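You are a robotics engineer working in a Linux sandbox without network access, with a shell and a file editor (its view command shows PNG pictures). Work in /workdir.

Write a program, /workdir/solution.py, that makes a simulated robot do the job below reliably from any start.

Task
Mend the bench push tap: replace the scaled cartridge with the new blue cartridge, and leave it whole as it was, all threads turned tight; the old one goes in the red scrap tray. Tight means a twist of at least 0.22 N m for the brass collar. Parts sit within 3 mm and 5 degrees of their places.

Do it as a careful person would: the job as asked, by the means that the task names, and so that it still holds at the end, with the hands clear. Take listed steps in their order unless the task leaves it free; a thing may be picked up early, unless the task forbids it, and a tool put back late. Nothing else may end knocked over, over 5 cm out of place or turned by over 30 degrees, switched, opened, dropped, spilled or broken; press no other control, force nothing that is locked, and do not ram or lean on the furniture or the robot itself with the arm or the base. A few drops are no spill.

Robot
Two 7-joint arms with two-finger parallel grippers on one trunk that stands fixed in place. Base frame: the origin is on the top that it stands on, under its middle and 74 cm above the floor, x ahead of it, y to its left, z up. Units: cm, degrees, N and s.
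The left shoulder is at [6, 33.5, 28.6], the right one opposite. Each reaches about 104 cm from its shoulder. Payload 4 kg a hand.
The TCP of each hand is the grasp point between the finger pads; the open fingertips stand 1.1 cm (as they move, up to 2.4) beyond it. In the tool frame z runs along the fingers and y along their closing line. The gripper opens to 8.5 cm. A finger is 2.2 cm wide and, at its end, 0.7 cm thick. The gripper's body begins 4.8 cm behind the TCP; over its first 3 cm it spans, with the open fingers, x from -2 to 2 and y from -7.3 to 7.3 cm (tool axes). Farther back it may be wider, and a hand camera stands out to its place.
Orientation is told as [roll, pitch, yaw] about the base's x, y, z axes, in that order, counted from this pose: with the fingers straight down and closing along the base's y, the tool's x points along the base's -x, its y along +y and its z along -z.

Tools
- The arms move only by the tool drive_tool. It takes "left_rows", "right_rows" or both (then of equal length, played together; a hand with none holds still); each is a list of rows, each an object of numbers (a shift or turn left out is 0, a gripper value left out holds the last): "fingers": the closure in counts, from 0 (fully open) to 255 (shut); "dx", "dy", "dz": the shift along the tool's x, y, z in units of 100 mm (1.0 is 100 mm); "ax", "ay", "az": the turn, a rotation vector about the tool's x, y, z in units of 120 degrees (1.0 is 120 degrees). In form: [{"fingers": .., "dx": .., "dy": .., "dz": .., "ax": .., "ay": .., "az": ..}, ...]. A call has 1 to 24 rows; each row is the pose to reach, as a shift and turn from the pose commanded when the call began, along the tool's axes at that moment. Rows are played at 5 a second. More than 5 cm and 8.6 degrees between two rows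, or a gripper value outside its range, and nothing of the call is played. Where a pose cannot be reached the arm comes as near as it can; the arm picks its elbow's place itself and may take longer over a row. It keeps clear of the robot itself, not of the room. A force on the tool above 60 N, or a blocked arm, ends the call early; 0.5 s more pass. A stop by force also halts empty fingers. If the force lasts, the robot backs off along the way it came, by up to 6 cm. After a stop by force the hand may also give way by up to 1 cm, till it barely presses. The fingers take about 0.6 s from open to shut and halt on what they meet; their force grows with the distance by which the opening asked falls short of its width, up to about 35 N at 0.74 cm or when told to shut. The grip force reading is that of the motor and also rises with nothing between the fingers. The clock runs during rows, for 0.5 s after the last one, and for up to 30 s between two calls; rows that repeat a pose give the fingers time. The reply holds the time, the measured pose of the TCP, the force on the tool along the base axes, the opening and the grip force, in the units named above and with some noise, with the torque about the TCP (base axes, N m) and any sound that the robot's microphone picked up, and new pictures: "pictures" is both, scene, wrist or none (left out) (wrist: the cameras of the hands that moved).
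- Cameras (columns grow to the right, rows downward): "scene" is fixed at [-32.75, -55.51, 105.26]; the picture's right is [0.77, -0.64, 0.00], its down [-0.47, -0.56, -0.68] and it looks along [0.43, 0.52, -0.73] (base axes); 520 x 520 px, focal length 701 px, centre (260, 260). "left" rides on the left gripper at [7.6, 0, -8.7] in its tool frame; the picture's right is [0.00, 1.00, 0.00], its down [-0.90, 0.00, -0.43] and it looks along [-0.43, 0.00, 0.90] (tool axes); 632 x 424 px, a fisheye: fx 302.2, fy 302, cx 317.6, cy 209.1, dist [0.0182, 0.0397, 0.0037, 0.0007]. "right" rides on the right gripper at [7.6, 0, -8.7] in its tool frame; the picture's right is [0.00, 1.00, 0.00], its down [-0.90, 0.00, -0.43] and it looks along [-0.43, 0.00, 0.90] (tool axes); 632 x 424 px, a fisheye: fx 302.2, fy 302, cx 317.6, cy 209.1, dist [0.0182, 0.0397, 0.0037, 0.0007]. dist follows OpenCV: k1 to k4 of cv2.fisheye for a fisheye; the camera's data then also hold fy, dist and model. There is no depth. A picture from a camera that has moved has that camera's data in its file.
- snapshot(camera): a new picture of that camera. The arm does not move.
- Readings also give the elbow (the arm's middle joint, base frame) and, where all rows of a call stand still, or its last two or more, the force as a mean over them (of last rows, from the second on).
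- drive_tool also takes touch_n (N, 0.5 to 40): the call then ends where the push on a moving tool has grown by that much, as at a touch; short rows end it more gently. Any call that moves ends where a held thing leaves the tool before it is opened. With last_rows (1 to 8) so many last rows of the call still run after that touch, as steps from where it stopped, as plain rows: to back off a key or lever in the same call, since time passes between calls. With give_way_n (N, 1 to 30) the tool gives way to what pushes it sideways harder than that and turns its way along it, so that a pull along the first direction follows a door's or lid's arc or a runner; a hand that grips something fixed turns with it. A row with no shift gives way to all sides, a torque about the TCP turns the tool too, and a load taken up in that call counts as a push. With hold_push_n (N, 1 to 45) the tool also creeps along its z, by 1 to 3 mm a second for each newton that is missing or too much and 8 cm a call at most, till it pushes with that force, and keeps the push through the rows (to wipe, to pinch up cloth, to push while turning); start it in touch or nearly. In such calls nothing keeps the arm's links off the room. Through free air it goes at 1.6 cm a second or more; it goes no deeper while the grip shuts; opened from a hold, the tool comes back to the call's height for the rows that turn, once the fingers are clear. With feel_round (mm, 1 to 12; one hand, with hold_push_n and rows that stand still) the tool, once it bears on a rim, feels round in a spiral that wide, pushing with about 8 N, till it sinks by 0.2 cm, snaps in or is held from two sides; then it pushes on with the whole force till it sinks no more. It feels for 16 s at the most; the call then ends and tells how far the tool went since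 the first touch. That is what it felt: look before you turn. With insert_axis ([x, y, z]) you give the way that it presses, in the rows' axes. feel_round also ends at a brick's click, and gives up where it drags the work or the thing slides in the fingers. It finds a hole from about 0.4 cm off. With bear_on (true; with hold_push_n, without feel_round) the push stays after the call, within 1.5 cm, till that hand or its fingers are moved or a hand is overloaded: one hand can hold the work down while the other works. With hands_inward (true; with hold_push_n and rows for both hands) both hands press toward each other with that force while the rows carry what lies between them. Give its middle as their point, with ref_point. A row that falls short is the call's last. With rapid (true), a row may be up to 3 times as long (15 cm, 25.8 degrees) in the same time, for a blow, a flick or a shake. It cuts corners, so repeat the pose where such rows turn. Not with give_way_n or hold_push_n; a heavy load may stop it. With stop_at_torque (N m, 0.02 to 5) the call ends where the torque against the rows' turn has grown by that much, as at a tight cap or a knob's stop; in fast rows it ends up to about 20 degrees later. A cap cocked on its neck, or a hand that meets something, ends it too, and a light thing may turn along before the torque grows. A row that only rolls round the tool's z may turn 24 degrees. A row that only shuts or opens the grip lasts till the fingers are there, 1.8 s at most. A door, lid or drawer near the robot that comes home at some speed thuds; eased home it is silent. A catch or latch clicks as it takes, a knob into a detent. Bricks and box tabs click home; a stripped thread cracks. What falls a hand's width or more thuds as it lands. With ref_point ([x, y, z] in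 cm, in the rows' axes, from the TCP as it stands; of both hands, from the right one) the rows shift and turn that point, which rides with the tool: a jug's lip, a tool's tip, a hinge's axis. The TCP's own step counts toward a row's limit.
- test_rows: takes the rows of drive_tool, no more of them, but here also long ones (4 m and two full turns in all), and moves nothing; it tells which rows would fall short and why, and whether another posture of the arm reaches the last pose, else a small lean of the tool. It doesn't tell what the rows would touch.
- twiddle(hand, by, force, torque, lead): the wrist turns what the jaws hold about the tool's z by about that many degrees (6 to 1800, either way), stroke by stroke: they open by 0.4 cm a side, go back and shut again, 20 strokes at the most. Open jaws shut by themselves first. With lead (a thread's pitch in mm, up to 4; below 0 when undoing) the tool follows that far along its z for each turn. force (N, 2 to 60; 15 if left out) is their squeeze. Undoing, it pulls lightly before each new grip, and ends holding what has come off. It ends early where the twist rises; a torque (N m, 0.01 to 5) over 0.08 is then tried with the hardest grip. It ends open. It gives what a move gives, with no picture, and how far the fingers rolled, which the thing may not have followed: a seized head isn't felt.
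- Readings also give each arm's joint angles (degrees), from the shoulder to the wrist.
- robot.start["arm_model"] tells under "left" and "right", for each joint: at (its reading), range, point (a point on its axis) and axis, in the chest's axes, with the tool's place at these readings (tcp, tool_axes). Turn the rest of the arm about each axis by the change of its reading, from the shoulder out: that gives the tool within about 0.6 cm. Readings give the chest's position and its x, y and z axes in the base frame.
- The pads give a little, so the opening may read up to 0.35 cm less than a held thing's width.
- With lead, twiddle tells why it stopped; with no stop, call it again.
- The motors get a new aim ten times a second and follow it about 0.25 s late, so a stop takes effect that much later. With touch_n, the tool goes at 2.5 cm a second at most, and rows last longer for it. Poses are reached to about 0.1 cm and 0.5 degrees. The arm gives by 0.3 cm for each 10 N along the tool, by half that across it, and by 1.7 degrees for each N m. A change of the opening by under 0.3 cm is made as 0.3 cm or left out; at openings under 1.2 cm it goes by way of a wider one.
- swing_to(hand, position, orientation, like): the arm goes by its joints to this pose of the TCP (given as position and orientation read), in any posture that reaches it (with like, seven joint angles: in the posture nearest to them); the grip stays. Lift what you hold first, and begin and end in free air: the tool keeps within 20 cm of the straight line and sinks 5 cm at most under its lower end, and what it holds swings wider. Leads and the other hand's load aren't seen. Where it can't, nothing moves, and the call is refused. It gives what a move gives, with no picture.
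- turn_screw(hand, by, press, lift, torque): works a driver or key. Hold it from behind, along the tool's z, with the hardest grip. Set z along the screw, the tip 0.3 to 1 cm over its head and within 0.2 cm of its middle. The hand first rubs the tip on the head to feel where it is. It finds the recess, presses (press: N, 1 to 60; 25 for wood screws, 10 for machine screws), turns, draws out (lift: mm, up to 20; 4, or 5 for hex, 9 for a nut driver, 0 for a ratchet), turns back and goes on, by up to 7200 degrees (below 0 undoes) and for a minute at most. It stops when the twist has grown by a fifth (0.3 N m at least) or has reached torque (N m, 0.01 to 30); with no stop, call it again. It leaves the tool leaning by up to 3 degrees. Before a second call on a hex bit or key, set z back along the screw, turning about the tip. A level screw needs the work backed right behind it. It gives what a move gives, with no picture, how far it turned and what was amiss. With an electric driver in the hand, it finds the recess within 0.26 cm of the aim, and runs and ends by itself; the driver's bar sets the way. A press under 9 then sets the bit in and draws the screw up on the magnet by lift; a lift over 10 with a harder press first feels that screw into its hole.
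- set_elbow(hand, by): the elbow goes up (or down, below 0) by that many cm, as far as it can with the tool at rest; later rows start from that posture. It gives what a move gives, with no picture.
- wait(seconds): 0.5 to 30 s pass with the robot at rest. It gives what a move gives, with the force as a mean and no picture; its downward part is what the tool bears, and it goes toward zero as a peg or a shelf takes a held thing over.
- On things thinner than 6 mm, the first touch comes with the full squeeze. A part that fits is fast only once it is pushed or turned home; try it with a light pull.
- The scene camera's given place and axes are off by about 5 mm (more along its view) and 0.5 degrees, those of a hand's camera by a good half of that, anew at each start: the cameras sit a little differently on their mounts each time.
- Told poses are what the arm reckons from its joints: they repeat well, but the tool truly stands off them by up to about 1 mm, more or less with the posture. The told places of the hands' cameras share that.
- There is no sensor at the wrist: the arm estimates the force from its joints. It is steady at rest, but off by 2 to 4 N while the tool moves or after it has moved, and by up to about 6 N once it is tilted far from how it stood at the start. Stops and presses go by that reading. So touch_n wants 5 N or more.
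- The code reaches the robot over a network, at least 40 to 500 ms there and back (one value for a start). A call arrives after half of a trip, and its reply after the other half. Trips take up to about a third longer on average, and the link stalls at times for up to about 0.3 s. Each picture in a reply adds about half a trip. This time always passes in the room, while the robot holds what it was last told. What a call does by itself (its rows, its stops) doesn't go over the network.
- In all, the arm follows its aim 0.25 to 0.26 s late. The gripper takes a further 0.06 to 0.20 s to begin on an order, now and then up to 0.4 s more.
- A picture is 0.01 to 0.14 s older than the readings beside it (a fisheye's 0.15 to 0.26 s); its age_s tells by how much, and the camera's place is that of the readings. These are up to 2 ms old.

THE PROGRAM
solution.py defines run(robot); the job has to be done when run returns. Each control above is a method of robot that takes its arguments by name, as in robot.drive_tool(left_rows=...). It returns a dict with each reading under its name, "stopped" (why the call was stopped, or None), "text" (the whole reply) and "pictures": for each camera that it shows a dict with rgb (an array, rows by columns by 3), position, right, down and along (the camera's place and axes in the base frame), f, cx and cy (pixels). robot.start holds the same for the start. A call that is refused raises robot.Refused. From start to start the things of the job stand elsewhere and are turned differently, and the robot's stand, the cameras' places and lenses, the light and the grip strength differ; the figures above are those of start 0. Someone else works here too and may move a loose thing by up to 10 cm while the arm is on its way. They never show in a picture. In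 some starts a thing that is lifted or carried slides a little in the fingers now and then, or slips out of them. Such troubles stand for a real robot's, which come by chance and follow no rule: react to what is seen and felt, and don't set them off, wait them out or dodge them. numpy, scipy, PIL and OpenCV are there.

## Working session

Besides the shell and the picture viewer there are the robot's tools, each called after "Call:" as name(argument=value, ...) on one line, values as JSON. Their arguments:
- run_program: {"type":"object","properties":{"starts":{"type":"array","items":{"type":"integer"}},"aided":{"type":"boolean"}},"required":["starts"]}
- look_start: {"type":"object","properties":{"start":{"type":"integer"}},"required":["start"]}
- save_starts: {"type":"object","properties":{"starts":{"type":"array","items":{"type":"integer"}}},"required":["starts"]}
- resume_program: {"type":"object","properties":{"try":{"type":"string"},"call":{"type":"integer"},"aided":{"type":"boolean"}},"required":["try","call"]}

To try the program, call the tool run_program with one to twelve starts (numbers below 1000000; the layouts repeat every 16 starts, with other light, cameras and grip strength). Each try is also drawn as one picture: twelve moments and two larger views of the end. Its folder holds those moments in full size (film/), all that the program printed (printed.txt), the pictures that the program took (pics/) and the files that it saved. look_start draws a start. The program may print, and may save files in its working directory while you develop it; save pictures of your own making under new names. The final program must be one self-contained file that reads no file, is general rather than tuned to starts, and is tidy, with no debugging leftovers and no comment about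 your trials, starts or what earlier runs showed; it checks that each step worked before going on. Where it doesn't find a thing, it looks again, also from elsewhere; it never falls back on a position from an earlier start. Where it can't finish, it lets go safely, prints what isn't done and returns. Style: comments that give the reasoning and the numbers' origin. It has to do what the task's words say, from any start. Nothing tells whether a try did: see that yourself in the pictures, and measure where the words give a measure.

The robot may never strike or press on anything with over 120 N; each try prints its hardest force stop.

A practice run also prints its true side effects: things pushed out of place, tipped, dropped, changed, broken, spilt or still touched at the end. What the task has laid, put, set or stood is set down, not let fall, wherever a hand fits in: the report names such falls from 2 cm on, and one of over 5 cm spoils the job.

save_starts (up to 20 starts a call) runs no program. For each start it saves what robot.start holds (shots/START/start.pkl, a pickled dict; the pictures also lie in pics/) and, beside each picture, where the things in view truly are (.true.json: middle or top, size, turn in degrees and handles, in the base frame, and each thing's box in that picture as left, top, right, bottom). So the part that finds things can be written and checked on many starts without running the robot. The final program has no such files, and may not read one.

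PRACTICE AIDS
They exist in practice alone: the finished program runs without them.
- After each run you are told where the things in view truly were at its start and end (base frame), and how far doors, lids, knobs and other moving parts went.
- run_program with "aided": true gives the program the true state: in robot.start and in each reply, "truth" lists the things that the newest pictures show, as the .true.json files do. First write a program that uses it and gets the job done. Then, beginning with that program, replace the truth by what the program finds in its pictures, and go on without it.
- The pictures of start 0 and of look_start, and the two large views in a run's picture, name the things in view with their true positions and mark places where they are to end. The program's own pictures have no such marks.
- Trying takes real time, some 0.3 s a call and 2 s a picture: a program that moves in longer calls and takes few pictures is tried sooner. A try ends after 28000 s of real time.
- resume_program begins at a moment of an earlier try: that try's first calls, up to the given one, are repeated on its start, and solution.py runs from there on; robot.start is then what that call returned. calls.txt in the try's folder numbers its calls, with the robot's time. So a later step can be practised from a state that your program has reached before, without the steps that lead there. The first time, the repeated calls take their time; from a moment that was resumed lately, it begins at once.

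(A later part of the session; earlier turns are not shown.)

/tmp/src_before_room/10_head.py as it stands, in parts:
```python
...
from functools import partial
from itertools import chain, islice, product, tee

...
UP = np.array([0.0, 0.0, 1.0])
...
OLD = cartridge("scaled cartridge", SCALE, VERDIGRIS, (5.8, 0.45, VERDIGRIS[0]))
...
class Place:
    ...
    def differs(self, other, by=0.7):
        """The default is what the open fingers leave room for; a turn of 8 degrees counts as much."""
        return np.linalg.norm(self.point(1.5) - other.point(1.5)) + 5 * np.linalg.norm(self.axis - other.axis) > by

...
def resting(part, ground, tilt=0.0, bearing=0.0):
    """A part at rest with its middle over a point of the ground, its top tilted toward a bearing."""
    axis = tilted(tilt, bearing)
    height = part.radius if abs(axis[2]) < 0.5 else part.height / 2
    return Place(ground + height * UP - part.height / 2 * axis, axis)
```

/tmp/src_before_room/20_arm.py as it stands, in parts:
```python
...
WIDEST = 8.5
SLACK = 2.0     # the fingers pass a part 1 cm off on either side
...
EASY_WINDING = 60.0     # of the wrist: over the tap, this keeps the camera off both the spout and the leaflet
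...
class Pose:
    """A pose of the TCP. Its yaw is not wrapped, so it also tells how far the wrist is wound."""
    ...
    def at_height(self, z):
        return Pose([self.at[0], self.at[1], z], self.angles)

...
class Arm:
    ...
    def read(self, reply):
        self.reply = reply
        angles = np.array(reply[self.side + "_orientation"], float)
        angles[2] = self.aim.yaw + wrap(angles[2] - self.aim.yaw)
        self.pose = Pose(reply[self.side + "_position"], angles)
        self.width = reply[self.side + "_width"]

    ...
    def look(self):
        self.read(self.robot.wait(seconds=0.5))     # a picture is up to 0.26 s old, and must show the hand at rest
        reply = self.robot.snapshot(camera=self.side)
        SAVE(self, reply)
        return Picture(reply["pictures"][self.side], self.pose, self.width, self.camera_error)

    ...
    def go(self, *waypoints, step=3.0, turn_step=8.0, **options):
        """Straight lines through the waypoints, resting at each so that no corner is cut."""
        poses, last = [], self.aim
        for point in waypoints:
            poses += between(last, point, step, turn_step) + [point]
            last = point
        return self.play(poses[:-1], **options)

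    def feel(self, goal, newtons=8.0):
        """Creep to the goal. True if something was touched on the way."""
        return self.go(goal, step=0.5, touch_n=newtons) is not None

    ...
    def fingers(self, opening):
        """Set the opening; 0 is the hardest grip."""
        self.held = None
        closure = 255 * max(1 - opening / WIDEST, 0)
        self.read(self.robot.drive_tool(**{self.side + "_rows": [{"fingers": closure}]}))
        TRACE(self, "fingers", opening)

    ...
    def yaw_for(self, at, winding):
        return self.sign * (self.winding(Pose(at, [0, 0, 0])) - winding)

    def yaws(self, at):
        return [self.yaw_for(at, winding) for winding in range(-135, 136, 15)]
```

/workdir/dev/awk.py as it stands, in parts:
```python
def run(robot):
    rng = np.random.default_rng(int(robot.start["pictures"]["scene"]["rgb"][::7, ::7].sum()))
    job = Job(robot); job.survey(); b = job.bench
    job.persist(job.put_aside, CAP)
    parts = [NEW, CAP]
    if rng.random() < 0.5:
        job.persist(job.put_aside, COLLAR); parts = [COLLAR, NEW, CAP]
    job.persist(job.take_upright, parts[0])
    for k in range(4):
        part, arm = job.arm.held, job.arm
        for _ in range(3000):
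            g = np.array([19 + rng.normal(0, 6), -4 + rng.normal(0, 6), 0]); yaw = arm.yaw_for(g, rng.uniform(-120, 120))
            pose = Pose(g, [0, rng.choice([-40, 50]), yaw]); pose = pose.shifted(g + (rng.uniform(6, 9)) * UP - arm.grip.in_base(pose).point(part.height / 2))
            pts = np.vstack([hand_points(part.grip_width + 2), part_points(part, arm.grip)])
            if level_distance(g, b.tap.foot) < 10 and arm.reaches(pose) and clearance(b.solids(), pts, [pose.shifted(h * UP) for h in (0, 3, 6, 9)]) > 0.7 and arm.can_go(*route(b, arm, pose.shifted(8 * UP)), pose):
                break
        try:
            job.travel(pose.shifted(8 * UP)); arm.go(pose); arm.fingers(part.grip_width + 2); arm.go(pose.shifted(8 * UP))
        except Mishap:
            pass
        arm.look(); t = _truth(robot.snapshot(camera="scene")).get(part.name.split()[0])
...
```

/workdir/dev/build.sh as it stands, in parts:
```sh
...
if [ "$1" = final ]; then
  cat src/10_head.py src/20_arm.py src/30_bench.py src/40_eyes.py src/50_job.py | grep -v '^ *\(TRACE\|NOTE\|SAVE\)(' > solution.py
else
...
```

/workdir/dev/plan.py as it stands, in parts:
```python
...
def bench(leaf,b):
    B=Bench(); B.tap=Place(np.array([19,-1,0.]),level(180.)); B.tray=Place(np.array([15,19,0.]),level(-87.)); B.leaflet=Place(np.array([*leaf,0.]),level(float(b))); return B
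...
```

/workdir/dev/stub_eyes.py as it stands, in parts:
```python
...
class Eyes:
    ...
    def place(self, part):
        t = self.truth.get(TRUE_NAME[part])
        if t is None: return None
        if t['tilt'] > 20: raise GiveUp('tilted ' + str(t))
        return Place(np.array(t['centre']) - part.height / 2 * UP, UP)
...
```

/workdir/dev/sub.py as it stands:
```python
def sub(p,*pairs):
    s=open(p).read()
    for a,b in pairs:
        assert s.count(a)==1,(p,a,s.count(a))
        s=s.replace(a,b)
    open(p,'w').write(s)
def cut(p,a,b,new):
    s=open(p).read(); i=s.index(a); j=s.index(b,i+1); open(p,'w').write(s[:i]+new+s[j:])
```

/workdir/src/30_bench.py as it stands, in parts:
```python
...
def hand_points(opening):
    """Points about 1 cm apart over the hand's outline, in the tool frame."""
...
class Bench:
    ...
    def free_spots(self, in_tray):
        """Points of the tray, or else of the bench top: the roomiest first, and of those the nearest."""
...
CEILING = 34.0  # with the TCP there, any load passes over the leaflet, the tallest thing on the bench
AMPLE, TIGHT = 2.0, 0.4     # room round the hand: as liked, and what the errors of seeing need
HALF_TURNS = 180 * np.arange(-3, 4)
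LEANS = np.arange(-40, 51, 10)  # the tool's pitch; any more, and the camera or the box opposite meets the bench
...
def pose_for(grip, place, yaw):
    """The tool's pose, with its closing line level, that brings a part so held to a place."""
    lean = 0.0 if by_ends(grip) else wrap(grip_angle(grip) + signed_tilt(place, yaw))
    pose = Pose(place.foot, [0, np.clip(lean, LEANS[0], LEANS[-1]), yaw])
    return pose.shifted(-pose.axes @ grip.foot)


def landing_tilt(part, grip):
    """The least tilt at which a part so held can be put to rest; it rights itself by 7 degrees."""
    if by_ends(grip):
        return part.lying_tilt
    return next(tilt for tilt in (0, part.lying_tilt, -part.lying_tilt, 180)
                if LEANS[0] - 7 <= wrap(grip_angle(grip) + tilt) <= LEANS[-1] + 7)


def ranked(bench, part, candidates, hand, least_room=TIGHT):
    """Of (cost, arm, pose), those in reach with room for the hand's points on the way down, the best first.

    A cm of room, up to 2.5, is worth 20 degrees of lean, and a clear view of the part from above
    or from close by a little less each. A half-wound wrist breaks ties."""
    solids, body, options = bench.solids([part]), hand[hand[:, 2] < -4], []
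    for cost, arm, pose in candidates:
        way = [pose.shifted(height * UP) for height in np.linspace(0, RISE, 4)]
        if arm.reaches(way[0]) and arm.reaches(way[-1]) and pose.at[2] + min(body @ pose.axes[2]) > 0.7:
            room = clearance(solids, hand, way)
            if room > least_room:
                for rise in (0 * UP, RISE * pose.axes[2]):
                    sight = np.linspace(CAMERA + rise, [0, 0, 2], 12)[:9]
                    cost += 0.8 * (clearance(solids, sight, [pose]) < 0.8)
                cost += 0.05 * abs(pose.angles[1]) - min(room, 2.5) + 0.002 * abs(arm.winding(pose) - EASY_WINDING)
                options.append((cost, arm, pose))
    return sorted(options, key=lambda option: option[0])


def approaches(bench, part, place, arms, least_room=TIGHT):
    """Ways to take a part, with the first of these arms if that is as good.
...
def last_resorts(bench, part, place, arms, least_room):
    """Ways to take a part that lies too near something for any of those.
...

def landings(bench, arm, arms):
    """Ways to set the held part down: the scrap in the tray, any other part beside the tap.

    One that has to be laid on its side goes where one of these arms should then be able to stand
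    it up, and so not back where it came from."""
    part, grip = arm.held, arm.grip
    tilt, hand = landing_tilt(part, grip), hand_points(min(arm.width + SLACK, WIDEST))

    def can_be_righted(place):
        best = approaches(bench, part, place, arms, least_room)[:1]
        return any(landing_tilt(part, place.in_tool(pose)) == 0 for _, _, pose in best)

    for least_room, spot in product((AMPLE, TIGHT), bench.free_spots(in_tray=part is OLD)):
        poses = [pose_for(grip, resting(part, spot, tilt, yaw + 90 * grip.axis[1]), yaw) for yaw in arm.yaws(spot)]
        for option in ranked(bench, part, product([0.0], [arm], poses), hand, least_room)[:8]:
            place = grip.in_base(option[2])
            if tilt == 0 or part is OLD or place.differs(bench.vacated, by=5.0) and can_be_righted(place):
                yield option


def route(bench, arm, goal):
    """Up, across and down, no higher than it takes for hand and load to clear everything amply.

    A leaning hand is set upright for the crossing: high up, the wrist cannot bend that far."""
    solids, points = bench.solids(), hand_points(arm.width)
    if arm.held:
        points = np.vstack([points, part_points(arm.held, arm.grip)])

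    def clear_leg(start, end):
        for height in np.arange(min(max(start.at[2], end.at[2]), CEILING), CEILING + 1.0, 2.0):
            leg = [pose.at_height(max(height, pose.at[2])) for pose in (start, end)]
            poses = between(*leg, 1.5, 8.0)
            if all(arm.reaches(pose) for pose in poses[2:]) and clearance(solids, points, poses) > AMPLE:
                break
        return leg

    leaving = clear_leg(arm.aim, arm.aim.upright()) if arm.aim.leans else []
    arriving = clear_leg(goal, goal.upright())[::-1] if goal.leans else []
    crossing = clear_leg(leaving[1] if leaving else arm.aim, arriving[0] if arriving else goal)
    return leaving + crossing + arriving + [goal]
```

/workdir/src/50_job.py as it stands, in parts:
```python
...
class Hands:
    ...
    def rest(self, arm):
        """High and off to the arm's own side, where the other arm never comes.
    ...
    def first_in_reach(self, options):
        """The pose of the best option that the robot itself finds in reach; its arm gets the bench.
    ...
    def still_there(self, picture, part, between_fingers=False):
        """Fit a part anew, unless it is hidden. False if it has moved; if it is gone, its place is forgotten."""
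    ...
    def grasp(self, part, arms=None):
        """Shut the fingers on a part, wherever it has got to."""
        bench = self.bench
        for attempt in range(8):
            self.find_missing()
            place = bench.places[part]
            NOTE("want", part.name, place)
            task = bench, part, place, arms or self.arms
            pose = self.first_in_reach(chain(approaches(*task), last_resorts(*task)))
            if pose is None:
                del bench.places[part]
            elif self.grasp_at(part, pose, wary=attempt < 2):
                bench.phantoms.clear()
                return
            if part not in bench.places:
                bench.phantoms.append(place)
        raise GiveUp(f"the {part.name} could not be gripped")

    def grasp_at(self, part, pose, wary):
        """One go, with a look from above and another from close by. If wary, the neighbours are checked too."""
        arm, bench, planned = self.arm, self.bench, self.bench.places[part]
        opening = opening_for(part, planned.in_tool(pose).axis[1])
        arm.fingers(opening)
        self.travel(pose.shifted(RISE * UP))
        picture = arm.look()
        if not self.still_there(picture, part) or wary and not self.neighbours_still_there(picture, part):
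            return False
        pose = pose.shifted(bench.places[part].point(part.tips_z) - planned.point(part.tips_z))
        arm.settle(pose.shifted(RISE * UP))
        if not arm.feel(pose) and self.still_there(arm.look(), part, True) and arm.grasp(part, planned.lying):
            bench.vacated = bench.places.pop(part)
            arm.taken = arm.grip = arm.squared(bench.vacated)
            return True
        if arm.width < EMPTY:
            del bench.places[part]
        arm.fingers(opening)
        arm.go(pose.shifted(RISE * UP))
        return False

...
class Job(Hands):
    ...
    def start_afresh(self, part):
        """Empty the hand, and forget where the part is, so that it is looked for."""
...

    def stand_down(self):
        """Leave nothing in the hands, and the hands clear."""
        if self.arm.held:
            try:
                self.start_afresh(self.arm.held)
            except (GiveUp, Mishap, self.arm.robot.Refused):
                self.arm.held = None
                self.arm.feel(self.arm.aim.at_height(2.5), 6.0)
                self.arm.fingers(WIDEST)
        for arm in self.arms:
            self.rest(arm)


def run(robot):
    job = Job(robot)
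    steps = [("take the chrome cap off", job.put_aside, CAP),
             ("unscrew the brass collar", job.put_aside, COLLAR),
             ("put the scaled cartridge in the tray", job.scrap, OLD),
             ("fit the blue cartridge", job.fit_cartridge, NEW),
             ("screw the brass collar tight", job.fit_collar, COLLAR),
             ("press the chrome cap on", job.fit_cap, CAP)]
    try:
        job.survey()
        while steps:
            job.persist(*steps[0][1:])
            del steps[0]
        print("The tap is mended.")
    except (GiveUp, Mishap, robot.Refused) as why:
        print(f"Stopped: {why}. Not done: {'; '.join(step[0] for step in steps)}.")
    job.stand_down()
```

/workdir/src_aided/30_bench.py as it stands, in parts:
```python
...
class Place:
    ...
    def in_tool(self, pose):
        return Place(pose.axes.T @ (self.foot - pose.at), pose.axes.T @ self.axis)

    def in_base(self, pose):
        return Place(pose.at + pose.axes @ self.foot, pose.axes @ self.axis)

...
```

```bash
cd /workdir; cat > /tmp/e9.py <<'E'
exec(open('dev/sub.py').read())
sub('src/30_bench.py',
 ("AMPLE, TIGHT = 2.0, 0.4     # room round the hand: as liked, and what the errors of seeing need\n",
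  "# Room round the hand: as liked, what the errors of seeing need, and the margin in the hand's outline used up.\nAMPLE, TIGHT, BRUSHING = 2.0, 0.4, -0.2\n"),
 ("def ranked(bench, part, candidates, hand, least_room=TIGHT):", "def ranked(bench, part, candidates, hand, least_room):"),
 ("def landings(bench, arm, arms):",
  '''def ways_to_take(bench, part, place, arms):
    """All of those. The hand feels its way down, so where nothing else fits it may brush past things."""
    for least_room, ways in product((TIGHT, BRUSHING), (approaches, last_resorts)):
        yield from ways(bench, part, place, arms, least_room)


def landings(bench, arm, arms):'''),
)
sub('src/50_job.py',
 ("""            task = bench, part, place, arms or self.arms
            pose = self.first_in_reach(chain(approaches(*task), last_resorts(*task)))
""","""            pose = self.first_in_reach(ways_to_take(bench, part, place, arms or self.arms))
"""),
 ("""        if not arm.feel(pose) and self.still_there(arm.look(), part, True) and arm.grasp(part, planned.lying):
""","""        if arm.feel(pose):
            arm.missed.append(pose)
        elif self.still_there(arm.look(), part, True) and arm.grasp(part, planned.lying):
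"""),
)
sub('src/10_head.py',("from itertools import chain, islice","from itertools import islice"))
E
python /tmp/e9.py; grep -n 'chain' src/*.py dev/off*.py dev/plan.py
sed -e 's/19 + rng.normal(0, 6), -4 + rng.normal(0, 6)/14 + rng.normal(0, 3), -5 + rng.normal(0, 2.5)/' -e 's/rng.choice(\[-40, 50\])/rng.choice([-40, 50, 0, 0, -10])/' -e 's/rng.uniform(6, 9)/rng.uniform(5, 12)/' -e 's/rng.random() < 0.5/rng.random() < 0.7/' dev/awk.py > dev/awk2.py; sh dev/build.sh dev dev/awk2.py
```

```text
1538 solution.py
```

Call:
run_program(starts=[236,237,238,239,240,241,242,243], aided=true)

```text
start 236: the program ran to its end; ended at 845 s after 545 calls; force stops 0; side effects: none; picture: runs/033_start236/film.png
truly, at the start (base frame, cm): blue cartridge middle [10.6, -15.3, 3.2], turned -170.0 degrees; chrome push cap middle [19.0, -1.0, 12.1], turned -90.0 degrees; scrap top [15.0, 19.0, 0.4], turned -87.0 degrees; push tap leaflet middle [38.5, -8.0, 13.3], turned -86.0 degrees
truly, at the end (base frame, cm): blue cartridge middle [7.9, -10.1, 3.2], turned -46.0 degrees; brass collar middle [10.8, -18.0, 1.1], turned 114.0 degrees; chrome push cap middle [19.1, -13.6, 2.6], turned 97.0 degrees; scaled cartridge middle [19.0, -1.0, 10.6], turned -90.0 degrees; dispenser tank body middle [18.5, -51.0, 7.6], turned -90.0 degrees; dispenser leaflet middle [38.9, -66.0, 13.3], turned -90.0 degrees
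brass collar ([5.7, -10.9, 1.1], 180) ok
blue cartridge ([14.0, -12.3, 1.5], 84) ok
chrome cap ([15.2, -8.6, 2.9], 8) ok
brass collar ([9.5, -6.8, 1.1], 0) ok

start 237: the program ran to its end; ended at 782 s after 389 calls; force stops 0; side effects: none; picture: runs/033_start237/film.png
truly, at the start (base frame, cm): blue cartridge middle [23.2, -8.2, 3.2], turned -98.0 degrees; chrome push cap middle [19.0, -1.0, 12.1], turned -90.0 degrees; scrap top [15.0, 19.0, 0.4], turned -87.0 degrees; push tap leaflet middle [37.8, 0.8, 13.3], turned -94.0 degrees; red scrap tray middle [15.0, 19.0, 1.6], turned -87.0 degrees
truly, at the end (base frame, cm): blue cartridge middle [7.8, -10.1, 3.2], turned 84.0 degrees; brass collar middle [19.0, -1.0, 10.7], turned -90.0 degrees; chrome push cap middle [18.9, -14.1, 2.6], turned -87.0 degrees; scaled cartridge middle [19.0, -1.0, 10.6], turned -90.0 degrees; scrap top [15.0, 19.0, 0.4], turned -87.0 degrees; dispenser tank body middle [18.5, -51.0, 7.6], turned -90.0 degrees; dispenser leaflet middle [38.9, -66.0, 13.3], turned -90.0 degrees
blue cartridge ([11.6, -5.8, 3.2], 0) ok
chrome cap ([6.5, -19.4, 2.6], 180) ok
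blue cartridge ([15.4, -6.8, 3.8], 0) ok
chrome cap ([14.4, -9.6, 2.6], 0) ok

start 238: the program ran to its end; ended at 1931 s after 957 calls; force stops 0; side effects: none; picture: runs/033_start238/film.png
truly, at the start (base frame, cm): blue cartridge middle [24.6, 11.3, 3.2], turned -124.0 degrees; chrome push cap middle [19.0, -1.0, 12.1], turned -90.0 degrees; scrap top [15.0, 19.0, 0.4], turned -87.0 degrees; push tap leaflet middle [39.6, -1.1, 13.3], turned -90.0 degrees; red scrap tray middle [15.0, 19.0, 1.6], turned -87.0 degrees
truly, at the end (base frame, cm): blue cartridge middle [13.3, -22.1, 3.2], turned 138.0 degrees; brass collar middle [9.1, -13.0, 1.1], turned 63.0 degrees; chrome push cap middle [19.0, -14.1, 2.6], turned 52.0 degrees; scaled cartridge middle [19.1, -1.0, 10.6], turned -90.0 degrees; scrap top [15.0, 19.0, 0.4], turned -87.0 degrees; dispenser tank body middle [18.5, -51.0, 7.6], turned -90.0 degrees; dispenser leaflet middle [38.9, -66.0, 13.3], turned -90.0 degrees
The brass collar: it slipped out of the fingers.
brass collar ([12.4, -5.2, 1.1], 180) ok
The blue cartridge: it slipped out of the fingers.
blue cartridge ([15.3, -10.0, 1.5], 84) ok
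chrome cap ([19.8, -10.3, 2.4], 90) ok
The brass collar: it slipped out of the fingers.
brass collar ([13.6, -11.9, 1.1], 180) ok

start 239: the program ran to its end; ended at 943 s after 524 calls; force stops 0; side effects: none; picture: runs/033_start239/film.png
truly, at the start (base frame, cm): blue cartridge middle [14.1, -11.4, 3.2], turned 79.0 degrees; chrome push cap middle [19.0, -1.0, 12.1], turned -90.0 degrees; scrap top [15.0, 19.0, 0.4], turned -87.0 degrees; push tap leaflet middle [35.0, -2.3, 13.3], turned -93.0 degrees; red scrap tray middle [15.0, 19.0, 1.6], turned -87.0 degrees
truly, at the end (base frame, cm): blue cartridge middle [16.1, -14.3, 3.2], turned 21.0 degrees; brass collar middle [12.2, -22.0, 1.1], turned 31.0 degrees; chrome push cap middle [6.9, -13.0, 2.6], turned -6.0 degrees; scaled cartridge middle [19.0, -1.0, 10.6], turned -90.0 degrees; scrap top [15.0, 19.0, 0.4], turned -87.0 degrees; dispenser tank body middle [18.5, -51.0, 7.6], turned -90.0 degrees; dispenser leaflet middle [38.9, -66.0, 13.3], turned -90.0 degrees
brass collar ([14.0, -10.1, 1.1], 0) ok
blue cartridge ([22.7, -5.1, 3.8], 0) ok
chrome cap ([20.2, -13.3, 2.4], 90) ok
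brass collar ([8.1, -5.0, 1.1], 0) ok

start 240: the program ran to its end; ended at 508 s after 255 calls; force stops 0; side effects: none; picture: runs/033_start240/film.png
truly, at the start (base frame, cm): blue cartridge middle [13.8, -15.9, 3.2], turned -1.0 degrees; chrome push cap middle [19.0, -1.0, 12.1], turned -90.0 degrees; scrap top [15.0, 19.0, 0.4], turned -87.0 degrees; push tap leaflet middle [35.1, -3.4, 13.3], turned -96.0 degrees; red scrap tray middle [15.0, 19.0, 1.6], turned -87.0 degrees
truly, at the end (base frame, cm): blue cartridge middle [13.8, -15.9, 3.2], turned -1.0 degrees; brass collar middle [32.1, 52.0, 1.1], turned 100.0 degrees; chrome push cap middle [5.1, -12.1, 2.6], turned 8.0 degrees; scaled cartridge middle [19.0, -1.0, 10.6], turned -90.0 degrees; scrap top [15.0, 19.0, 0.4], turned -87.0 degrees; dispenser tank body middle [18.5, -51.0, 7.6], turned -90.0 degrees; dispenser leaflet middle [38.9, -66.0, 13.3], turned -90.0 degrees
truly, parts that move: teal mailer right lid wing turns from 90 (shut) to 0 (open) degrees: 0 at the start, 0 to 0 on the way, 0 at the end; teal mailer tuck flap turns from 90 (shut) to 0 (open) degrees: -0 at the start, -0 to -0 on the way, -0 at the end; teal mailer right back ear turns from 90 (shut) to 0 (open) degrees: 0 at the start, 0 to 0 on the way, 0 at the end; teal mailer lid turns from 90 (shut) to 0 (open) degrees: -0 at the start, -0 to -0 on the way, -0 at the end; teal mailer right inner wall turns from 90 (shut) to 0 (open) degrees: 0 at the start, 0 to 0 on the way, 0 at the end; teal mailer right wall top turns from 90 (shut) to 0 (open) degrees: 0 at the start, 0 to 0 on the way, 0 at the end
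brass collar ([17.0, -13.9, 1.1], 180) FAILED the brass collar could not be set down

start 241: the program ran to its end; ended at 1159 s after 626 calls; force stops 0; side effects: none; picture: runs/033_start241/film.png
truly, at the start (base frame, cm): blue cartridge middle [15.6, -22.9, 3.2], turned 138.0 degrees; chrome push cap middle [19.0, -1.0, 12.1], turned -90.0 degrees; scrap top [15.0, 19.0, 0.4], turned -87.0 degrees; push tap leaflet middle [36.4, -3.0, 13.3], turned -82.0 degrees; red scrap tray middle [15.0, 19.0, 1.6], turned -87.0 degrees
truly, at the end (base frame, cm): blue cartridge middle [14.1, -21.9, 3.2], turned -147.0 degrees; brass collar middle [9.1, -12.9, 1.1], turned -163.0 degrees; chrome push cap middle [18.9, -13.9, 2.6], turned 99.0 degrees; scaled cartridge middle [19.0, -1.0, 10.6], turned -90.0 degrees; scrap top [15.0, 19.0, 0.4], turned -87.0 degrees; dispenser tank body middle [18.5, -51.0, 7.6], turned -90.0 degrees; dispenser leaflet middle [38.9, -66.0, 13.3], turned -90.0 degrees
brass collar ([8.9, -16.2, 1.1], 180) ok
The blue cartridge: it slipped out of the fingers.
blue cartridge ([12.4, -4.6, 3.2], 0) ok
chrome cap ([6.9, -8.9, 2.4], 90) ok
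The brass collar: it slipped out of the fingers.
brass collar ([11.5, -5.2, 1.1], 0) ok

start 242: the program ran to its end; ended at 780 s after 458 calls; force stops 0; side effects: none; picture: runs/033_start242/film.png
truly, at the start (base frame, cm): blue cartridge middle [7.8, 3.8, 3.2], turned -44.0 degrees; chrome push cap middle [19.0, -1.0, 12.1], turned -90.0 degrees; scrap top [15.0, 19.0, 0.4], turned -87.0 degrees; push tap leaflet middle [36.0, -4.8, 13.3], turned -86.0 degrees; red scrap tray middle [15.0, 19.0, 1.6], turned -87.0 degrees
truly, at the end (base frame, cm): blue cartridge middle [7.9, -10.0, 3.2], turned -96.0 degrees; brass collar middle [19.0, -1.0, 10.7], turned -90.0 degrees; chrome push cap middle [19.0, -14.0, 2.6], turned -161.0 degrees; scaled cartridge middle [19.0, -1.0, 10.6], turned -90.0 degrees; scrap top [15.0, 19.0, 0.4], turned -87.0 degrees; dispenser tank body middle [18.5, -51.0, 7.6], turned -90.0 degrees; dispenser leaflet middle [38.9, -66.0, 13.3], turned -90.0 degrees
The blue cartridge: the arm did not arrive (out of reach).
blue cartridge ([11.4, -7.8, 1.5], 84) ok
chrome cap ([10.1, -5.7, 2.6], 0) ok
blue cartridge ([11.6, -7.1, 3.2], 0) ok
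chrome cap ([19.3, -10.0, 2.4], 89) ok

start 243: the program ran to its end; ended at 449 s after 240 calls; force stops 0; side effects: none; picture: runs/033_start243/film.png
truly, at the start (base frame, cm): blue cartridge middle [9.4, -8.1, 3.2], turned -117.0 degrees; chrome push cap middle [19.0, -1.0, 12.1], turned -90.0 degrees; scrap top [15.0, 19.0, 0.4], turned -87.0 degrees; push tap leaflet middle [37.5, -10.5, 13.3], turned -85.0 degrees; red scrap tray middle [15.0, 19.0, 1.6], turned -87.0 degrees
truly, at the end (base frame, cm): blue cartridge middle [5.6, -11.6, 1.5], turned -68.0 degrees; brass collar middle [31.9, 51.6, 1.1], turned -125.0 degrees; chrome push cap middle [19.0, -15.0, 2.6], turned -95.0 degrees; scaled cartridge middle [19.0, -1.0, 10.6], turned -90.0 degrees; scrap top [15.0, 19.0, 0.4], turned -87.0 degrees; dispenser tank body middle [18.5, -51.0, 7.6], turned -90.0 degrees; dispenser leaflet middle [38.9, -66.0, 13.3], turned -90.0 degrees
truly, parts that move: teal mailer right lid wing turns from 90 (shut) to 0 (open) degrees: 0 at the start, 0 to 0 on the way, 0 at the end; teal mailer tuck flap turns from 90 (shut) to 0 (open) degrees: -0 at the start, -0 to -0 on the way, -0 at the end; teal mailer lid turns from 90 (shut) to 0 (open) degrees: -0 at the start, -0 to -0 on the way, -0 at the end
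brass collar ([10.5, -5.7, 1.1], 180) FAILED the brass collar could not be set down
```

```bash
cd /workdir; for s in 240 243; do echo == $s; awk '/dropped on purpose/{c++} c>=1' runs/033_start$s/log.txt | grep -av 'tray shows' | cut -c1-230 | head -40; done
```

```text
== 240
   note MISHAP dropped on purpose [17.0, -13.9, 1.1] 180
 350.3 l play  [20.02, -0.01, 30.01] [-0.2, -0.1, -2.3] F [0.0, -0.5, -1.8] Tz 0.08 w 5.97 g 0.1 j7 128.4 ez 69.8  
   shot 37 seek {'blue': ([13.8, -15.9, 3.2], 0), 'brass': ([17.0, -13.9, 1.1], 180), 'chrome': ([5.1, -12.1, 2.6], 0), 'scaled': ([19.0, -1.0, 10.6], 0)}
   note seek brass collar 0.33 <[17.04, -13.89, 2.1] t180 b0>
 357.0 l play  [20.01, -15.02, 24.05] [0.2, 0.0, -9.1] F [1.2, 0.2, -1.4] Tz 0.02 w 6.0 g 0.1 j7 134.5 ez 63.61  
   shot 38 seek {'blue': ([13.8, -15.9, 3.2], 0), 'brass': ([17.0, -13.9, 1.1], 180), 'chrome': ([5.1, -12.1, 2.6], 0), 'scaled': ([19.0, -1.0, 10.6], 0)}
   note seek brass collar 0.41 <[16.98, -13.91, 0.0] t0 b0>
   note want brass collar <[16.98, -13.91, 0.0] t0 b0>
   note chosen left [17.17, -13.81, 2.57] [0.0, 10.0, 27.97]
 364.7 l fingers 5.98 [20.01, -15.02, 24.0] [0.1, 0.0, -9.1] F [1.0, 0.0, -0.3] Tz 0.01 w 5.97 g 0.1 j7 134.6 ez 63.62  
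 369.1 l play  [17.2, -13.83, 10.1] [0.0, 10.0, 27.8] F [-0.2, 0.0, -1.2] Tz 0.07 w 5.97 g 0.1 j7 117.2 ez 60.4  
   shot 39 grasp_at {'blue': ([13.8, -15.9, 3.2], 0), 'brass': ([17.0, -13.9, 1.1], 180), 'chrome': ([5.1, -12.1, 2.6], 0), 'scaled': ([19.0, -1.0, 10.6], 0)}
   note still brass collar 0.29 <[17.14, -13.81, 0.0] t0 b0>
   note still blue cartridge 0.74 <[13.94, -15.85, 0.0] t0 b0>
   note still chrome cap 0.84 <[5.14, -12.04, 0.0] t0 b0>
 373.8 l play  [17.36, -13.79, 10.1] [-0.1, 10.0, 27.8] F [0.0, -0.3, -0.9] Tz 0.08 w 5.97 g 0.1 j7 117.4 ez 60.4  
 374.8 l play  [17.28, -13.72, 10.05] [-0.1, 10.0, 27.8] F [1.3, -1.1, -0.3] Tz 0.04 w 5.97 g 0.1 j7 117.4 ez 60.4  
 378.5 l play {'touch_n': 8.0} [17.33, -13.66, 2.52] [0.0, 10.0, 27.8] F [1.0, -1.2, 0.3] Tz 0.1 w 5.97 g 0.0 j7 124.2 ez 56.72  
   shot 40 grasp_at {'blue': ([13.8, -15.9, 3.2], 0), 'brass': ([17.0, -13.9, 1.1], 180), 'chrome': ([5.1, -12.1, 2.6], 0)}
   note still brass collar 0.5 <[17.18, -13.82, 2.1] t180 b0>
 383.3 l fingers 5.98 [17.32, -13.67, 2.54] [0.0, 10.0, 27.8] F [1.0, -1.2, 0.3] Tz 0.1 w 5.97 g 0.2 j7 124.2 ez 56.8  
 384.6 l play  [17.3, -13.71, 10.01] [-0.1, 10.0, 27.8] F [0.5, 1.5, -2.0] Tz 0.1 w 5.97 g 0.1 j7 117.7 ez 60.3  
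   note want brass collar <[17.18, -13.82, 2.1] t180 b0>
   note chosen left [17.18, -13.82, 2.41] [0.0, 0.0, 28.22]
 388.8 l fingers 5.98 [17.32, -13.7, 9.97] [0.0, 10.0, 27.8] F [0.5, 1.6, -1.9] Tz 0.1 w 5.97 g 0.1 j7 117.7 ez 60.31  
 391.5 l play  [17.18, -13.8, 9.9] [0.1, 0.1, 28.4] F [2.5, 0.4, -0.3] Tz 0.18 w 5.97 g 0.0 j7 106.1 ez 59.19  
   shot 41 grasp_at {'blue': ([13.8, -15.9, 3.2], 0), 'brass': ([17.0, -13.9, 1.1], 180), 'chrome': ([5.1, -12.1, 2.6], 0), 'scaled': ([19.0, -1.0, 10.6], 0)}
   note still brass collar 0.44 <[17.12, -13.85, 2.1] t180 b0>
   note still blue cartridge 0.64 <[13.91, -15.88, 0.0] t0 b0>
 394.3 l play  [17.14, -13.81, 9.89] [0.1, 0.1, 28.4] F [2.5, 0.5, -0.9] Tz 0.21 w 5.97 g 0.1 j7 106.1 ez 59.19  
 398.0 l play {'touch_n': 8.0} [17.15, -13.81, 2.32] [0.2, 0.1, 28.5] F [1.4, 0.3, 0.4] Tz 0.22 w 5.97 g 0.1 j7 111.1 ez 55.4  
   shot 42 grasp_at {'blue': ([13.8, -15.9, 3.2], 0), 'brass': ([17.0, -13.9, 1.1], 180), 'chrome': ([5.1, -12.1, 2.6], 0), 'scaled': ([19.0, -1.0, 10.6], 0)}
   note still brass collar 0.6 <[17.18, -13.82, 2.1] t180 b0>
 401.9 l fingers  [17.14, -13.83, 2.37] [0.1, 0.0, 28.4] F [1.3, 0.2, -0.4] Tz 0.3 w 3.95 g 38.6 j7 111.0 ez 55.5  
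 403.4 l play  [17.14, -13.85, 3.93] [0.0, 0.0, 28.4] F [1.7, -0.6, -3.9] Tz 0.26 w 3.95 g 37.9 j7 110.2 ez 56.3  
 404.9 l play  [17.08, -13.78, 9.93] [0.0, 0.0, 28.4] F [1.7, -0.9, -2.0] Tz 0.06 w 3.95 g 39.0 j7 105.8 ez 59.29  
   shot 43 follow_load {'blue': ([13.8, -15.9, 3.2], 0), 'brass': ([17.0, -13.9, 8.6], 180), 'chrome': ([5.1, -12.1, 2.6], 0)}
   note load 0.8 <[0.01, 0.0, 0.22] t1 b-180> <[17.08, -13.8, 9.67] t179 b28>
 439.7 l play  [17.11, -13.81, 45.01] [0.0, 0.0, 28.5] F [1.4, 0.5, -2.2] Tz 0.15 w 3.95 g 38.8 j7 92.2 ez 64.81  
 444.9 l play  [31.97, 51.98, 44.96] [0.1, -0.2, 115.5] F [-0.3, 0.1, -2.6] Tz 0.07 w 3.95 g 38.9 j7 63.9 ez 65.49  
== 243
   note MISHAP dropped on purpose [10.5, -5.7, 1.1] 180
 287.1 l play  [19.37, -0.44, 30.07] [0.2, 0.0, 13.1] F [-0.9, -1.9, -1.4] Tz -0.17 w 5.95 g 0.0 j7 112.6 ez 69.6  
 288.4 l play  [19.91, -0.13, 30.03] [0.2, 0.0, -2.0] F [-1.2, -2.0, -1.2] Tz -0.17 w 5.95 g 0.0 j7 128.1 ez 69.71  
   shot 35 seek {'blue': ([5.6, -11.6, 1.5], 84), 'brass': ([10.5, -5.7, 1.1], 180), 'chrome': ([19.0, -15.0, 2.6], 0), 'scaled': ([19.0, -1.0, 10.6], 0)}
   note seek brass collar 0.49 <[10.7, -5.61, 0.0] t0 b0>
   note want brass collar <[10.7, -5.61, 0.0] t0 b0>
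   note chosen left [10.54, -5.99, 2.66] [0.0, -20.0, 67.14]
 295.0 l fingers 5.98 [19.91, -0.13, 30.03] [0.2, 0.0, -2.0] F [-1.2, -1.9, -1.2] Tz -0.17 w 5.95 g 0.0 j7 128.1 ez 69.71  
 300.9 l play  [10.52, -6.04, 12.17] [-0.1, -20.4, 67.0] F [-1.2, -0.1, 0.1] Tz -0.03 w 5.95 g 0.1 j7 40.6 ez 60.1  
 301.7 l play  [10.52, -5.96, 10.17] [-0.1, -20.5, 67.0] F [-0.5, -0.4, 1.2] Tz -0.01 w 5.95 g 0.0 j7 39.8 ez 59.39  
   shot 36 grasp_at {'blue': ([5.6, -11.6, 1.5], 84), 'brass': ([10.5, -5.7, 1.1], 180), 'chrome': ([19.0, -15.0, 2.6], 0), 'scaled': ([19.0, -1.0, 10.6], 0)}
   note still brass collar 0.23 <[10.57, -5.67, 0.0] t0 b0>
   note still blue cartridge 0.04 <[7.67, -9.71, 0.0] t0 b0>
   note still chrome cap 0.82 <[19.01, -15.04, 0.0] t0 b0>
 310.7 l play  [19.93, -0.11, 30.11] [0.3, -0.1, -2.4] F [-1.9, 0.4, -0.8] Tz -0.13 w 5.95 g 0.0 j7 124.7 ez 69.99  
 311.5 l play  [19.91, -0.12, 30.1] [0.4, -0.1, -2.3] F [-1.9, 0.5, -0.8] Tz -0.15 w 5.95 g 0.0 j7 124.6 ez 69.99  
   shot 37 seek {'blue': ([5.6, -11.6, 1.5], 84), 'brass': ([10.5, -5.7, 1.1], 180), 'chrome': ([19.0, -15.0, 2.6], 0), 'scaled': ([19.0, -1.0, 10.6], 0)}
   note seek blue cartridge 0.67 <[8.1, -9.63, 1.22] t84 b-138>
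   note want brass collar <[10.57, -5.67, 0.0] t0 b0>
   note chosen left [10.41, -6.05, 2.66] [0.0, -20.0, 66.95]
 318.3 l fingers 5.98 [19.91, -0.12, 30.11] [0.4, -0.1, -2.3] F [-1.9, 0.4, -0.8] Tz -0.15 w 5.95 g 0.0 j7 124.6 ez 69.99  
 323.8 l play  [10.38, -6.07, 12.15] [-0.3, -20.3, 67.0] F [0.9, 1.4, -1.5] Tz 0.15 w 5.95 g 0.1 j7 40.4 ez 60.1  
 324.5 l play  [10.41, -5.99, 10.16] [-0.3, -20.3, 67.1] F [-0.1, 0.7, -0.3] Tz -0.05 w 5.95 g 0.1 j7 39.5 ez 59.5  
   shot 38 grasp_at {'blue': ([5.6, -11.6, 1.5], 84), 'brass': ([10.5, -5.7, 1.1], 180), 'chrome': ([19.0, -15.0, 2.6], 0), 'scaled': ([19.0, -1.0, 10.6], 0)}
   note still brass collar 0.41 <[10.52, -5.79, 2.1] t180 b0>
   note want brass collar <[10.52, -5.79, 2.1] t180 b0>
   note chosen left [10.35, -6.17, 2.66] [0.0, -20.0, 66.85]
 331.2 l fingers 5.98 [10.38, -6.0, 10.2] [-0.3, -20.1, 67.0] F [0.4, 0.4, -0.1] Tz 0.0 w 5.95 g 0.1 j7 39.6 ez 59.51  
 336.0 l play  [10.37, -6.18, 10.17] [-0.2, -20.4, 66.6] F [-1.4, -0.6, -0.2] Tz -0.02 w 5.95 g 0.0 j7 39.5 ez 59.39  
   shot 39 grasp_at {'blue': ([5.6, -11.6, 1.5], 84), 'brass': ([10.5, -5.7, 1.1], 180), 'chrome': ([19.0, -15.0, 2.6], 0), 'scaled': ([19.0, -1.0, 10.6], 0)}
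   note still brass collar 0.41 <[10.49, -5.79, 2.1] t180 b0>
 338.1 l play  [10.26, -6.25, 10.23] [-0.3, -20.2, 66.6] F [-1.1, 0.8, -0.7] Tz -0.04 w 5.95 g 0.1 j7 39.5 ez 59.51  
 338.9 l play  [10.33, -6.08, 10.15] [0.0, -19.9, 67.0] F [0.0, 0.9, 0.0] Tz -0.13 w 5.95 g 0.0 j7 39.7 ez 59.5  
 339.7 l play  [10.33, -6.12, 10.15] [0.0, -20.0, 66.9] F [-0.2, 0.8, -0.5] Tz -0.13 w 5.95 g 0.1 j7 39.7 ez 59.5  
 343.2 l play {'touch_n': 8.0} [10.37, -6.18, 2.64] [0.0, -20.0, 66.9] F [0.0, -0.2, 0.2] Tz 0.1 w 5.95 g 0.0 j7 36.8 ez 56.1  
   shot 40 grasp_at {'blue': ([5.6, -11.6, 1.5], 84), 'brass': ([10.5, -5.7, 1.1], 180), 'chrome': ([19.0, -15.0, 2.6], 0), 'scaled': ([19.0, -1.0, 10.6], 0)}
   note still brass collar 0.61 <[10.52, -5.76, 2.1] t180 b0>
 346.0 l fingers  [10.36, -6.16, 2.65] [0.0, -20.0, 66.9] F [-0.3, 0.4, 0.4] Tz 0.07 w 4.03 g 33.2 j7 36.8 ez 56.09  
 347.4 l play  [10.3, -6.16, 4.12] [0.0, -20.0, 66.9] F [0.9, -0.4, -4.1] Tz 0.08 w 4.03 g 32.7 j7 36.8 ez 56.9  
 348.8 l play  [10.3, -6.22, 10.15] [0.0, -19.9, 66.9] F [0.8, 0.0, -3.9] Tz 0.01 w 4.03 g 33.0 j7 38.6 ez 59.69  
```

```bash
cd /workdir; cat > /tmp/e10.py <<'E'
exec(open('dev/sub.py').read())
cut('src/30_bench.py','def landings(bench, arm, arms):','def route(bench, arm, goal):','''def landings(bench, arm, arms):
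    """Ways to set the held part down: the scrap in the tray, any other part beside the tap.

    One that cannot be stood up yet goes where the next grip should bring it nearer to that, and so
    not back where it came from. Any other place comes last."""
    part, grip = arm.held, arm.grip
    tilt, hand = landing_tilt(part, grip), hand_points(min(arm.width + SLACK, WIDEST))

    def promising(place):
        best = approaches(bench, part, place, arms, least_room)[:1] if place.differs(bench.vacated, by=5.0) else []
        return any(abs(landing_tilt(part, place.in_tool(pose))) < abs(tilt) for _, _, pose in best)

    others = []
    for least_room, spot in product((AMPLE, TIGHT), bench.free_spots(in_tray=part is OLD)):
        poses = [pose_for(grip, resting(part, spot, tilt, yaw + 90 * grip.axis[1]), yaw) for yaw in arm.yaws(spot)]
        for option in ranked(bench, part, product([0.0], [arm], poses), hand, least_room)[:8]:
            if tilt == 0 or part is OLD or promising(grip.in_base(option[2])):
                yield option
            else:
                others.append(option)
    yield from others


''')
cut('src/50_job.py','    def stand_down(self):','def run(robot):','''    def stand_down(self):
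        """Leave nothing in the hands, and the hands clear."""
        arm = self.arm
        if arm.held:
            try:
                self.start_afresh(arm.held)
            except (GiveUp, Mishap, arm.robot.Refused):     # then by touch alone, where there is most room
                spot, arm.held = self.bench.free_spots(in_tray=False)[0], None
                low = Pose(spot + 2.5 * UP, [0, 0, arm.yaw_for(spot, EASY_WINDING)])
                arm.go(*route(self.bench, arm, low.at_height(20.0)))
                arm.feel(low, 6.0)
                arm.fingers(WIDEST)
        for arm in self.arms:
            self.rest(arm)


''')
E
cat dev/sub.py; python /tmp/e10.py; sed -n '/^def landings/,/^def route/p' src/30_bench.py | tail -8;  sh dev/build.sh dev dev/awk2.py; for s in 238 241 242; do echo == $s; grep -a '^ *note' runs/033_start$s/log.txt | grep -a 'MISHAP\|chosen\|set down' | cut -c8-80 | awk '{printf "%s | ", $0} /MISHAP/{print ""}' | cut -c1-900; done
```

```text
def sub(p,*pairs):
    s=open(p).read()
    for a,b in pairs:
        assert s.count(a)==1,(p,a,s.count(a))
        s=s.replace(a,b)
    open(p,'w').write(s)
def cut(p,a,b,new):
    s=open(p).read(); i=s.index(a); j=s.index(b,i+1); open(p,'w').write(s[:i]+new+s[j:])
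            if tilt == 0 or part is OLD or promising(grip.in_base(option[2])):
                yield option
            else:
                others.append(option)
    yield from others


def route(bench, arm, goal):
1544 solution.py
== 238
 chosen left [18.83, -0.85, 13.05] [0.0, 0.0, 50.43] |  set down left [18.97, -14.03, 3.63] [0.0, -0.93, 45.28] |  chosen left [18.83, -0.85, 12.01] [0.0, 0.0, 50.43] |  MISHAP it slipped out of the fingers | 
 chosen left [18.9, -0.83, 12.31] [0.0, 0.0, 50.56] |  set down left [8.98, -13.01, 2.49] [0.0, 0.0, 33.68] |  chosen left [8.85, -12.98, 2.41] [0.0, 0.0, 33.49] |  MISHAP dropped on purpose [12.4, -5.2, 1.1] 180 | 
 chosen left [12.41, -4.83, 2.41] [0.0, 0.0, 84.47] |  chosen left [11.81, -5.65, 2.6] [0.0, -40.0, 54.21] |  set down left [5.77, -17.55, 2.89] [0.0, 50.0, -17.28] |  chosen left [2.57, -16.84, 2.95] [0.0, -40.0, -18.5] |  set down left [9.19, -16.61, 2.45] [0.0, 48.76, 154.51] |  chosen left [9.88, -16.95, 2.41] [0.0, 0.0, 19.38] |  set down left [9.07, -12.95, 2.43] [0.0, -0.11, 33.68] |  chosen left [24.42, 11.54, 6.33] [0.0, 0.0, 129.91] |  MISHAP dropped on purpose [15.3, -10.0, 1.5] 84 | 
 chosen right [15.98, -8.61, 3.15] [0.0, 0.0, -66.52] |  chosen left [15.72, -10.31, 3.2] [0.0, 20.0, -36.96] |  set down left [21.94, -24.09, 2.94] [0.0, 0.0, 45.53] |  MISHAP it slipped out of the fingers | 
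 chosen right [17.48, -9.85, 3.28] [0.0, 0.0, -48.57] |  set down right [2.99, 12.02, 3.07] [0.0, 0.0, -145.83] |  chosen right [1.25, 13.14, 3.15] [0.0, 0.0, -52.43] |  set down right [2.24, 14.91, 3.23] [0.0, 0.21, -27.21] |  chosen left [1.1, 15.51, 2.68] [0.0, 50.0, 152.79] |  set down left [13.79, -22.11, 6.53] [0.0, -33.39, 172.17] |  chosen left [13.15, -21.99, 6.49] [0.0, -10.0, 187.08] |  set down left [13.19, -21.98, 6.46] [0.0, -8.96, 187.17] |  chosen left [18.99, -14.52, 3.55] [0.0, 0.0, 45.12] |  MISHAP dropped on purpose [19.8, -10.3, 2.4] 90 | 
 chosen left [19.94, -10.13, 3.49] [0.0, 10.0, -24.02] |  set down left [22.09, -23.67, 3.58] [0.0, 9.38, 75.53] |  chosen right [22.84, -22.93, 3.25] [0.0, -40.0, -104.22] |  chosen right [23.04, -22.98, 3.25] [0.0, -40.0, -109.13] |  chosen right [23.05, -23.31, 3.25] [0.0, -40.0, -105.12] |  chosen left [14.61, -22.59, 3.44] [0.0, 20.0, 134.11] |  chosen left [23.08, -23.22, 3.25] [0.0, -40.0, 248.21] |  chosen right [22.92, -22.87, 3.25] [0.0, -40.0, -104.64] |  set down right [19.51, -14.57, 3.62] [0.0, 50.0, -48.16] |  set down right [21.47, -18.77, 3.42] [0.0, 50.0, -58.61] |  chosen left [20.96, -17.93, 3.55] [0.0, 0.0, 46.19] |  set down left [19.0, -14.0, 3.61] [0.0, 0.31, 45.28] |  chosen left [8.89, -12.73, 2.41] [0.0, 0.0, 33.56] |  MISHAP dropped on purpose [13.6, -11.9, 1.1] 180 | 
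 chosen left [13.32, -11.74, 2.41] [0.0, 0.0, -5.83] |  chosen left [12.63, -11.81, 2.6] [0.0, -40.0, 9.28] |  set down left [7.49, -11.6, 2.79] [0.0, 49.27, 14.99] |  set down left [7.53, -11.59, 2.99] [0.0, 49.27, 14.99] |  set down left [7.55, -11.59, 3.0] [0.0, 48.96, 14.99] |  chosen left [5.58, -15.74, 2.95] [0.0, -40.0, 15.31] |  set down left [5.99, -14.02, 2.39] [0.0, 48.96, 181.19] |  MISHAP it slipped out of the fingers | 
 chosen left [-2.42, -11.19, 2.57] [0.0, -10.0, 49.46] |  chosen left [-3.19, -11.39, 2.6] [0.0, -40.0, 19.28] |  set down left [4.45, -12.42, 2.89] [0.0, 50.0, 194.99] |  chosen left [5.82, -10.67, 3.23] [0.0, 0.0, 14.78] |  set down left [6.81, -15.95, 3.35] [0.0, -0.53, 166.14] |  chosen left [5.5, -15.68, 2.95] [0.0, -40.0, -13.02] |  set down left [4.04, -18.72, 2.41] [0.0, 49.48, 163.9] |  chosen left [5.0, -18.91, 2.41] [0.0, 0.0, -1.1] |  set down left [8.96, -13.03, 2.42] [0.0, 0.1, 33.68] | 
== 241
 chosen left [18.94, -1.01, 13.05] [0.0, 0.0, 50.37] |  set down left [19.0, -14.0, 3.57] [0.0, 0.1, 45.17] |  chosen left [18.94, -1.01, 12.01] [0.0, 0.0, 50.37] |  set down left [8.9, -13.07, 2.04] [0.0, 0.3, 33.54] |  chosen left [9.0, -13.06, 2.41] [0.0, 0.0, 33.53] |  MISHAP dropped on purpose [8.9, -16.2, 1.1] 180 | 
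 chosen left [8.33, -16.31, 2.6] [0.0, -40.0, 18.4] |  set down left [4.44, -12.41, 2.98] [0.0, 49.99, 194.85] |  chosen left [6.16, -12.04, 3.23] [0.0, 0.0, 194.32] |  set down left [8.82, -13.12, 3.32] [0.0, 0.11, 33.54] |  chosen left [7.68, -13.85, 2.95] [0.0, -40.0, 33.1] |  set down left [8.2, -13.27, 2.31] [0.0, 48.65, 198.54] |  chosen left [8.98, -12.97, 2.41] [0.0, 0.0, 33.52] |  set down left [8.95, -13.03, 2.45] [0.0, -0.21, 33.54] |  chosen left [15.63, -22.93, 6.33] [0.0, 0.0, 174.56] |  MISHAP dropped on purpose [12.4, -4.6, 3.2] 0 | 
 chosen left [12.43, -4.91, 6.49] [0.0, -10.0, 84.42] |  MISHAP it slipped out of the fingers | 
 chosen left [12.05, -4.83, 6.49] [0.0, -10.0, 83.89] |  set down left [14.17, -22.02, 6.41] [0.0, -9.06, 173.08] |  chosen left [18.91, -14.02, 3.55] [0.0, 0.0, 45.06] |  MISHAP dropped on purpose [6.9, -8.9, 2.4] 90 | 
 chosen left [6.82, -9.06, 3.84] [0.0, -10.0, 136.79] |  set down left [22.27, -23.92, 3.79] [0.0, 0.0, 15.43] |  chosen right [24.16, -24.24, 3.25] [0.0, -40.0, -253.26] |  set down right [20.19, -26.78, 3.64] [0.0, 49.7, -76.48] |  chosen left [20.04, -26.09, 3.55] [0.0, 0.0, 103.15] |  set down left [18.98, -14.02, 3.64] [0.0, -1.46, 45.17] |  chosen left [8.91, -13.01, 2.41] [0.0, 0.0, 33.44] |  MISHAP dropped on purpose [11.5, -5.2, 1.1] 0 | 
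 chosen left [11.63, -5.26, 2.41] [0.0, 0.0, 83.08] |  MISHAP it slipped out of the fingers | 
 chosen left [11.29, -5.18, 2.57] [0.0, -10.0, 82.68] |  set down left [8.86, -13.09, 2.65] [0.0, -10.83, 33.54] | 
== 242
 chosen left [18.92, -0.95, 13.05] [0.0, 0.0, 49.96] |  set down left [18.97, -14.03, 3.69] [0.0, -0.52, 44.82] |  chosen right [7.92, 4.01, 6.49] [0.0, -10.0, -122.44] |  MISHAP dropped on purpose [11.4, -7.8, 1.5] 84 | 
 chosen left [9.66, -10.34, 2.99] [0.0, -30.0, 53.48] |  MISHAP the arm did not arrive (out of reach) | 
 chosen left [10.03, -9.72, 3.14] [0.0, -10.0, 55.27] |  set down left [5.39, -11.65, 3.25] [0.0, -9.49, 45.64] |  chosen left [5.34, -11.56, 3.14] [0.0, -10.0, 45.65] |  set down left [6.84, -13.71, 3.13] [0.0, -10.1, 18.07] |  chosen right [5.89, -13.79, 2.68] [0.0, 50.0, -163.18] |  set down right [8.15, -13.88, 6.56] [0.0, -34.1, -8.17] |  chosen left [9.17, -14.25, 6.33] [0.0, 0.0, 33.19] |  set down left [8.03, -9.93, 6.8] [0.0, 1.04, 61.96] |  chosen left [18.9, -14.02, 3.55] [0.0, 0.0, 44.69] |  MISHAP dropped on purpose [10.1, -5.7, 2.6] 0 | 
 chosen left [10.2, -5.91, 3.71] [0.0, -10.0, 95.38] |  set down left [18.77, -14.23, 3.85] [0.0, -11.46, 44.82] |  chosen left [7.94, -9.95, 6.33] [0.0, 0.0, 76.88] |  MISHAP dropped on purpose [11.6, -7.1, 3.2] 0 | 
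 chosen left [11.59, -7.25, 6.49] [0.0, -10.0, 82.24] |  set down left [7.83, -10.18, 6.38] [0.0, -8.86, 46.96] |  chosen left [18.94, -14.03, 3.55] [0.0, 0.0, 44.74] |  MISHAP dropped on purpose [19.3, -10.0, 2.4] 89 | 
 chosen left [19.72, -10.82, 3.25] [0.0, -40.0, 120.27] |  set down left [13.68, -16.48, 3.65] [0.0, 50.0, 37.36] |  chosen left [12.95, -17.03, 3.55] [0.0, 0.0, -7.7] |  set down left [18.95, -14.05, 3.66] [0.0, -0.64, 44.82] | 
```

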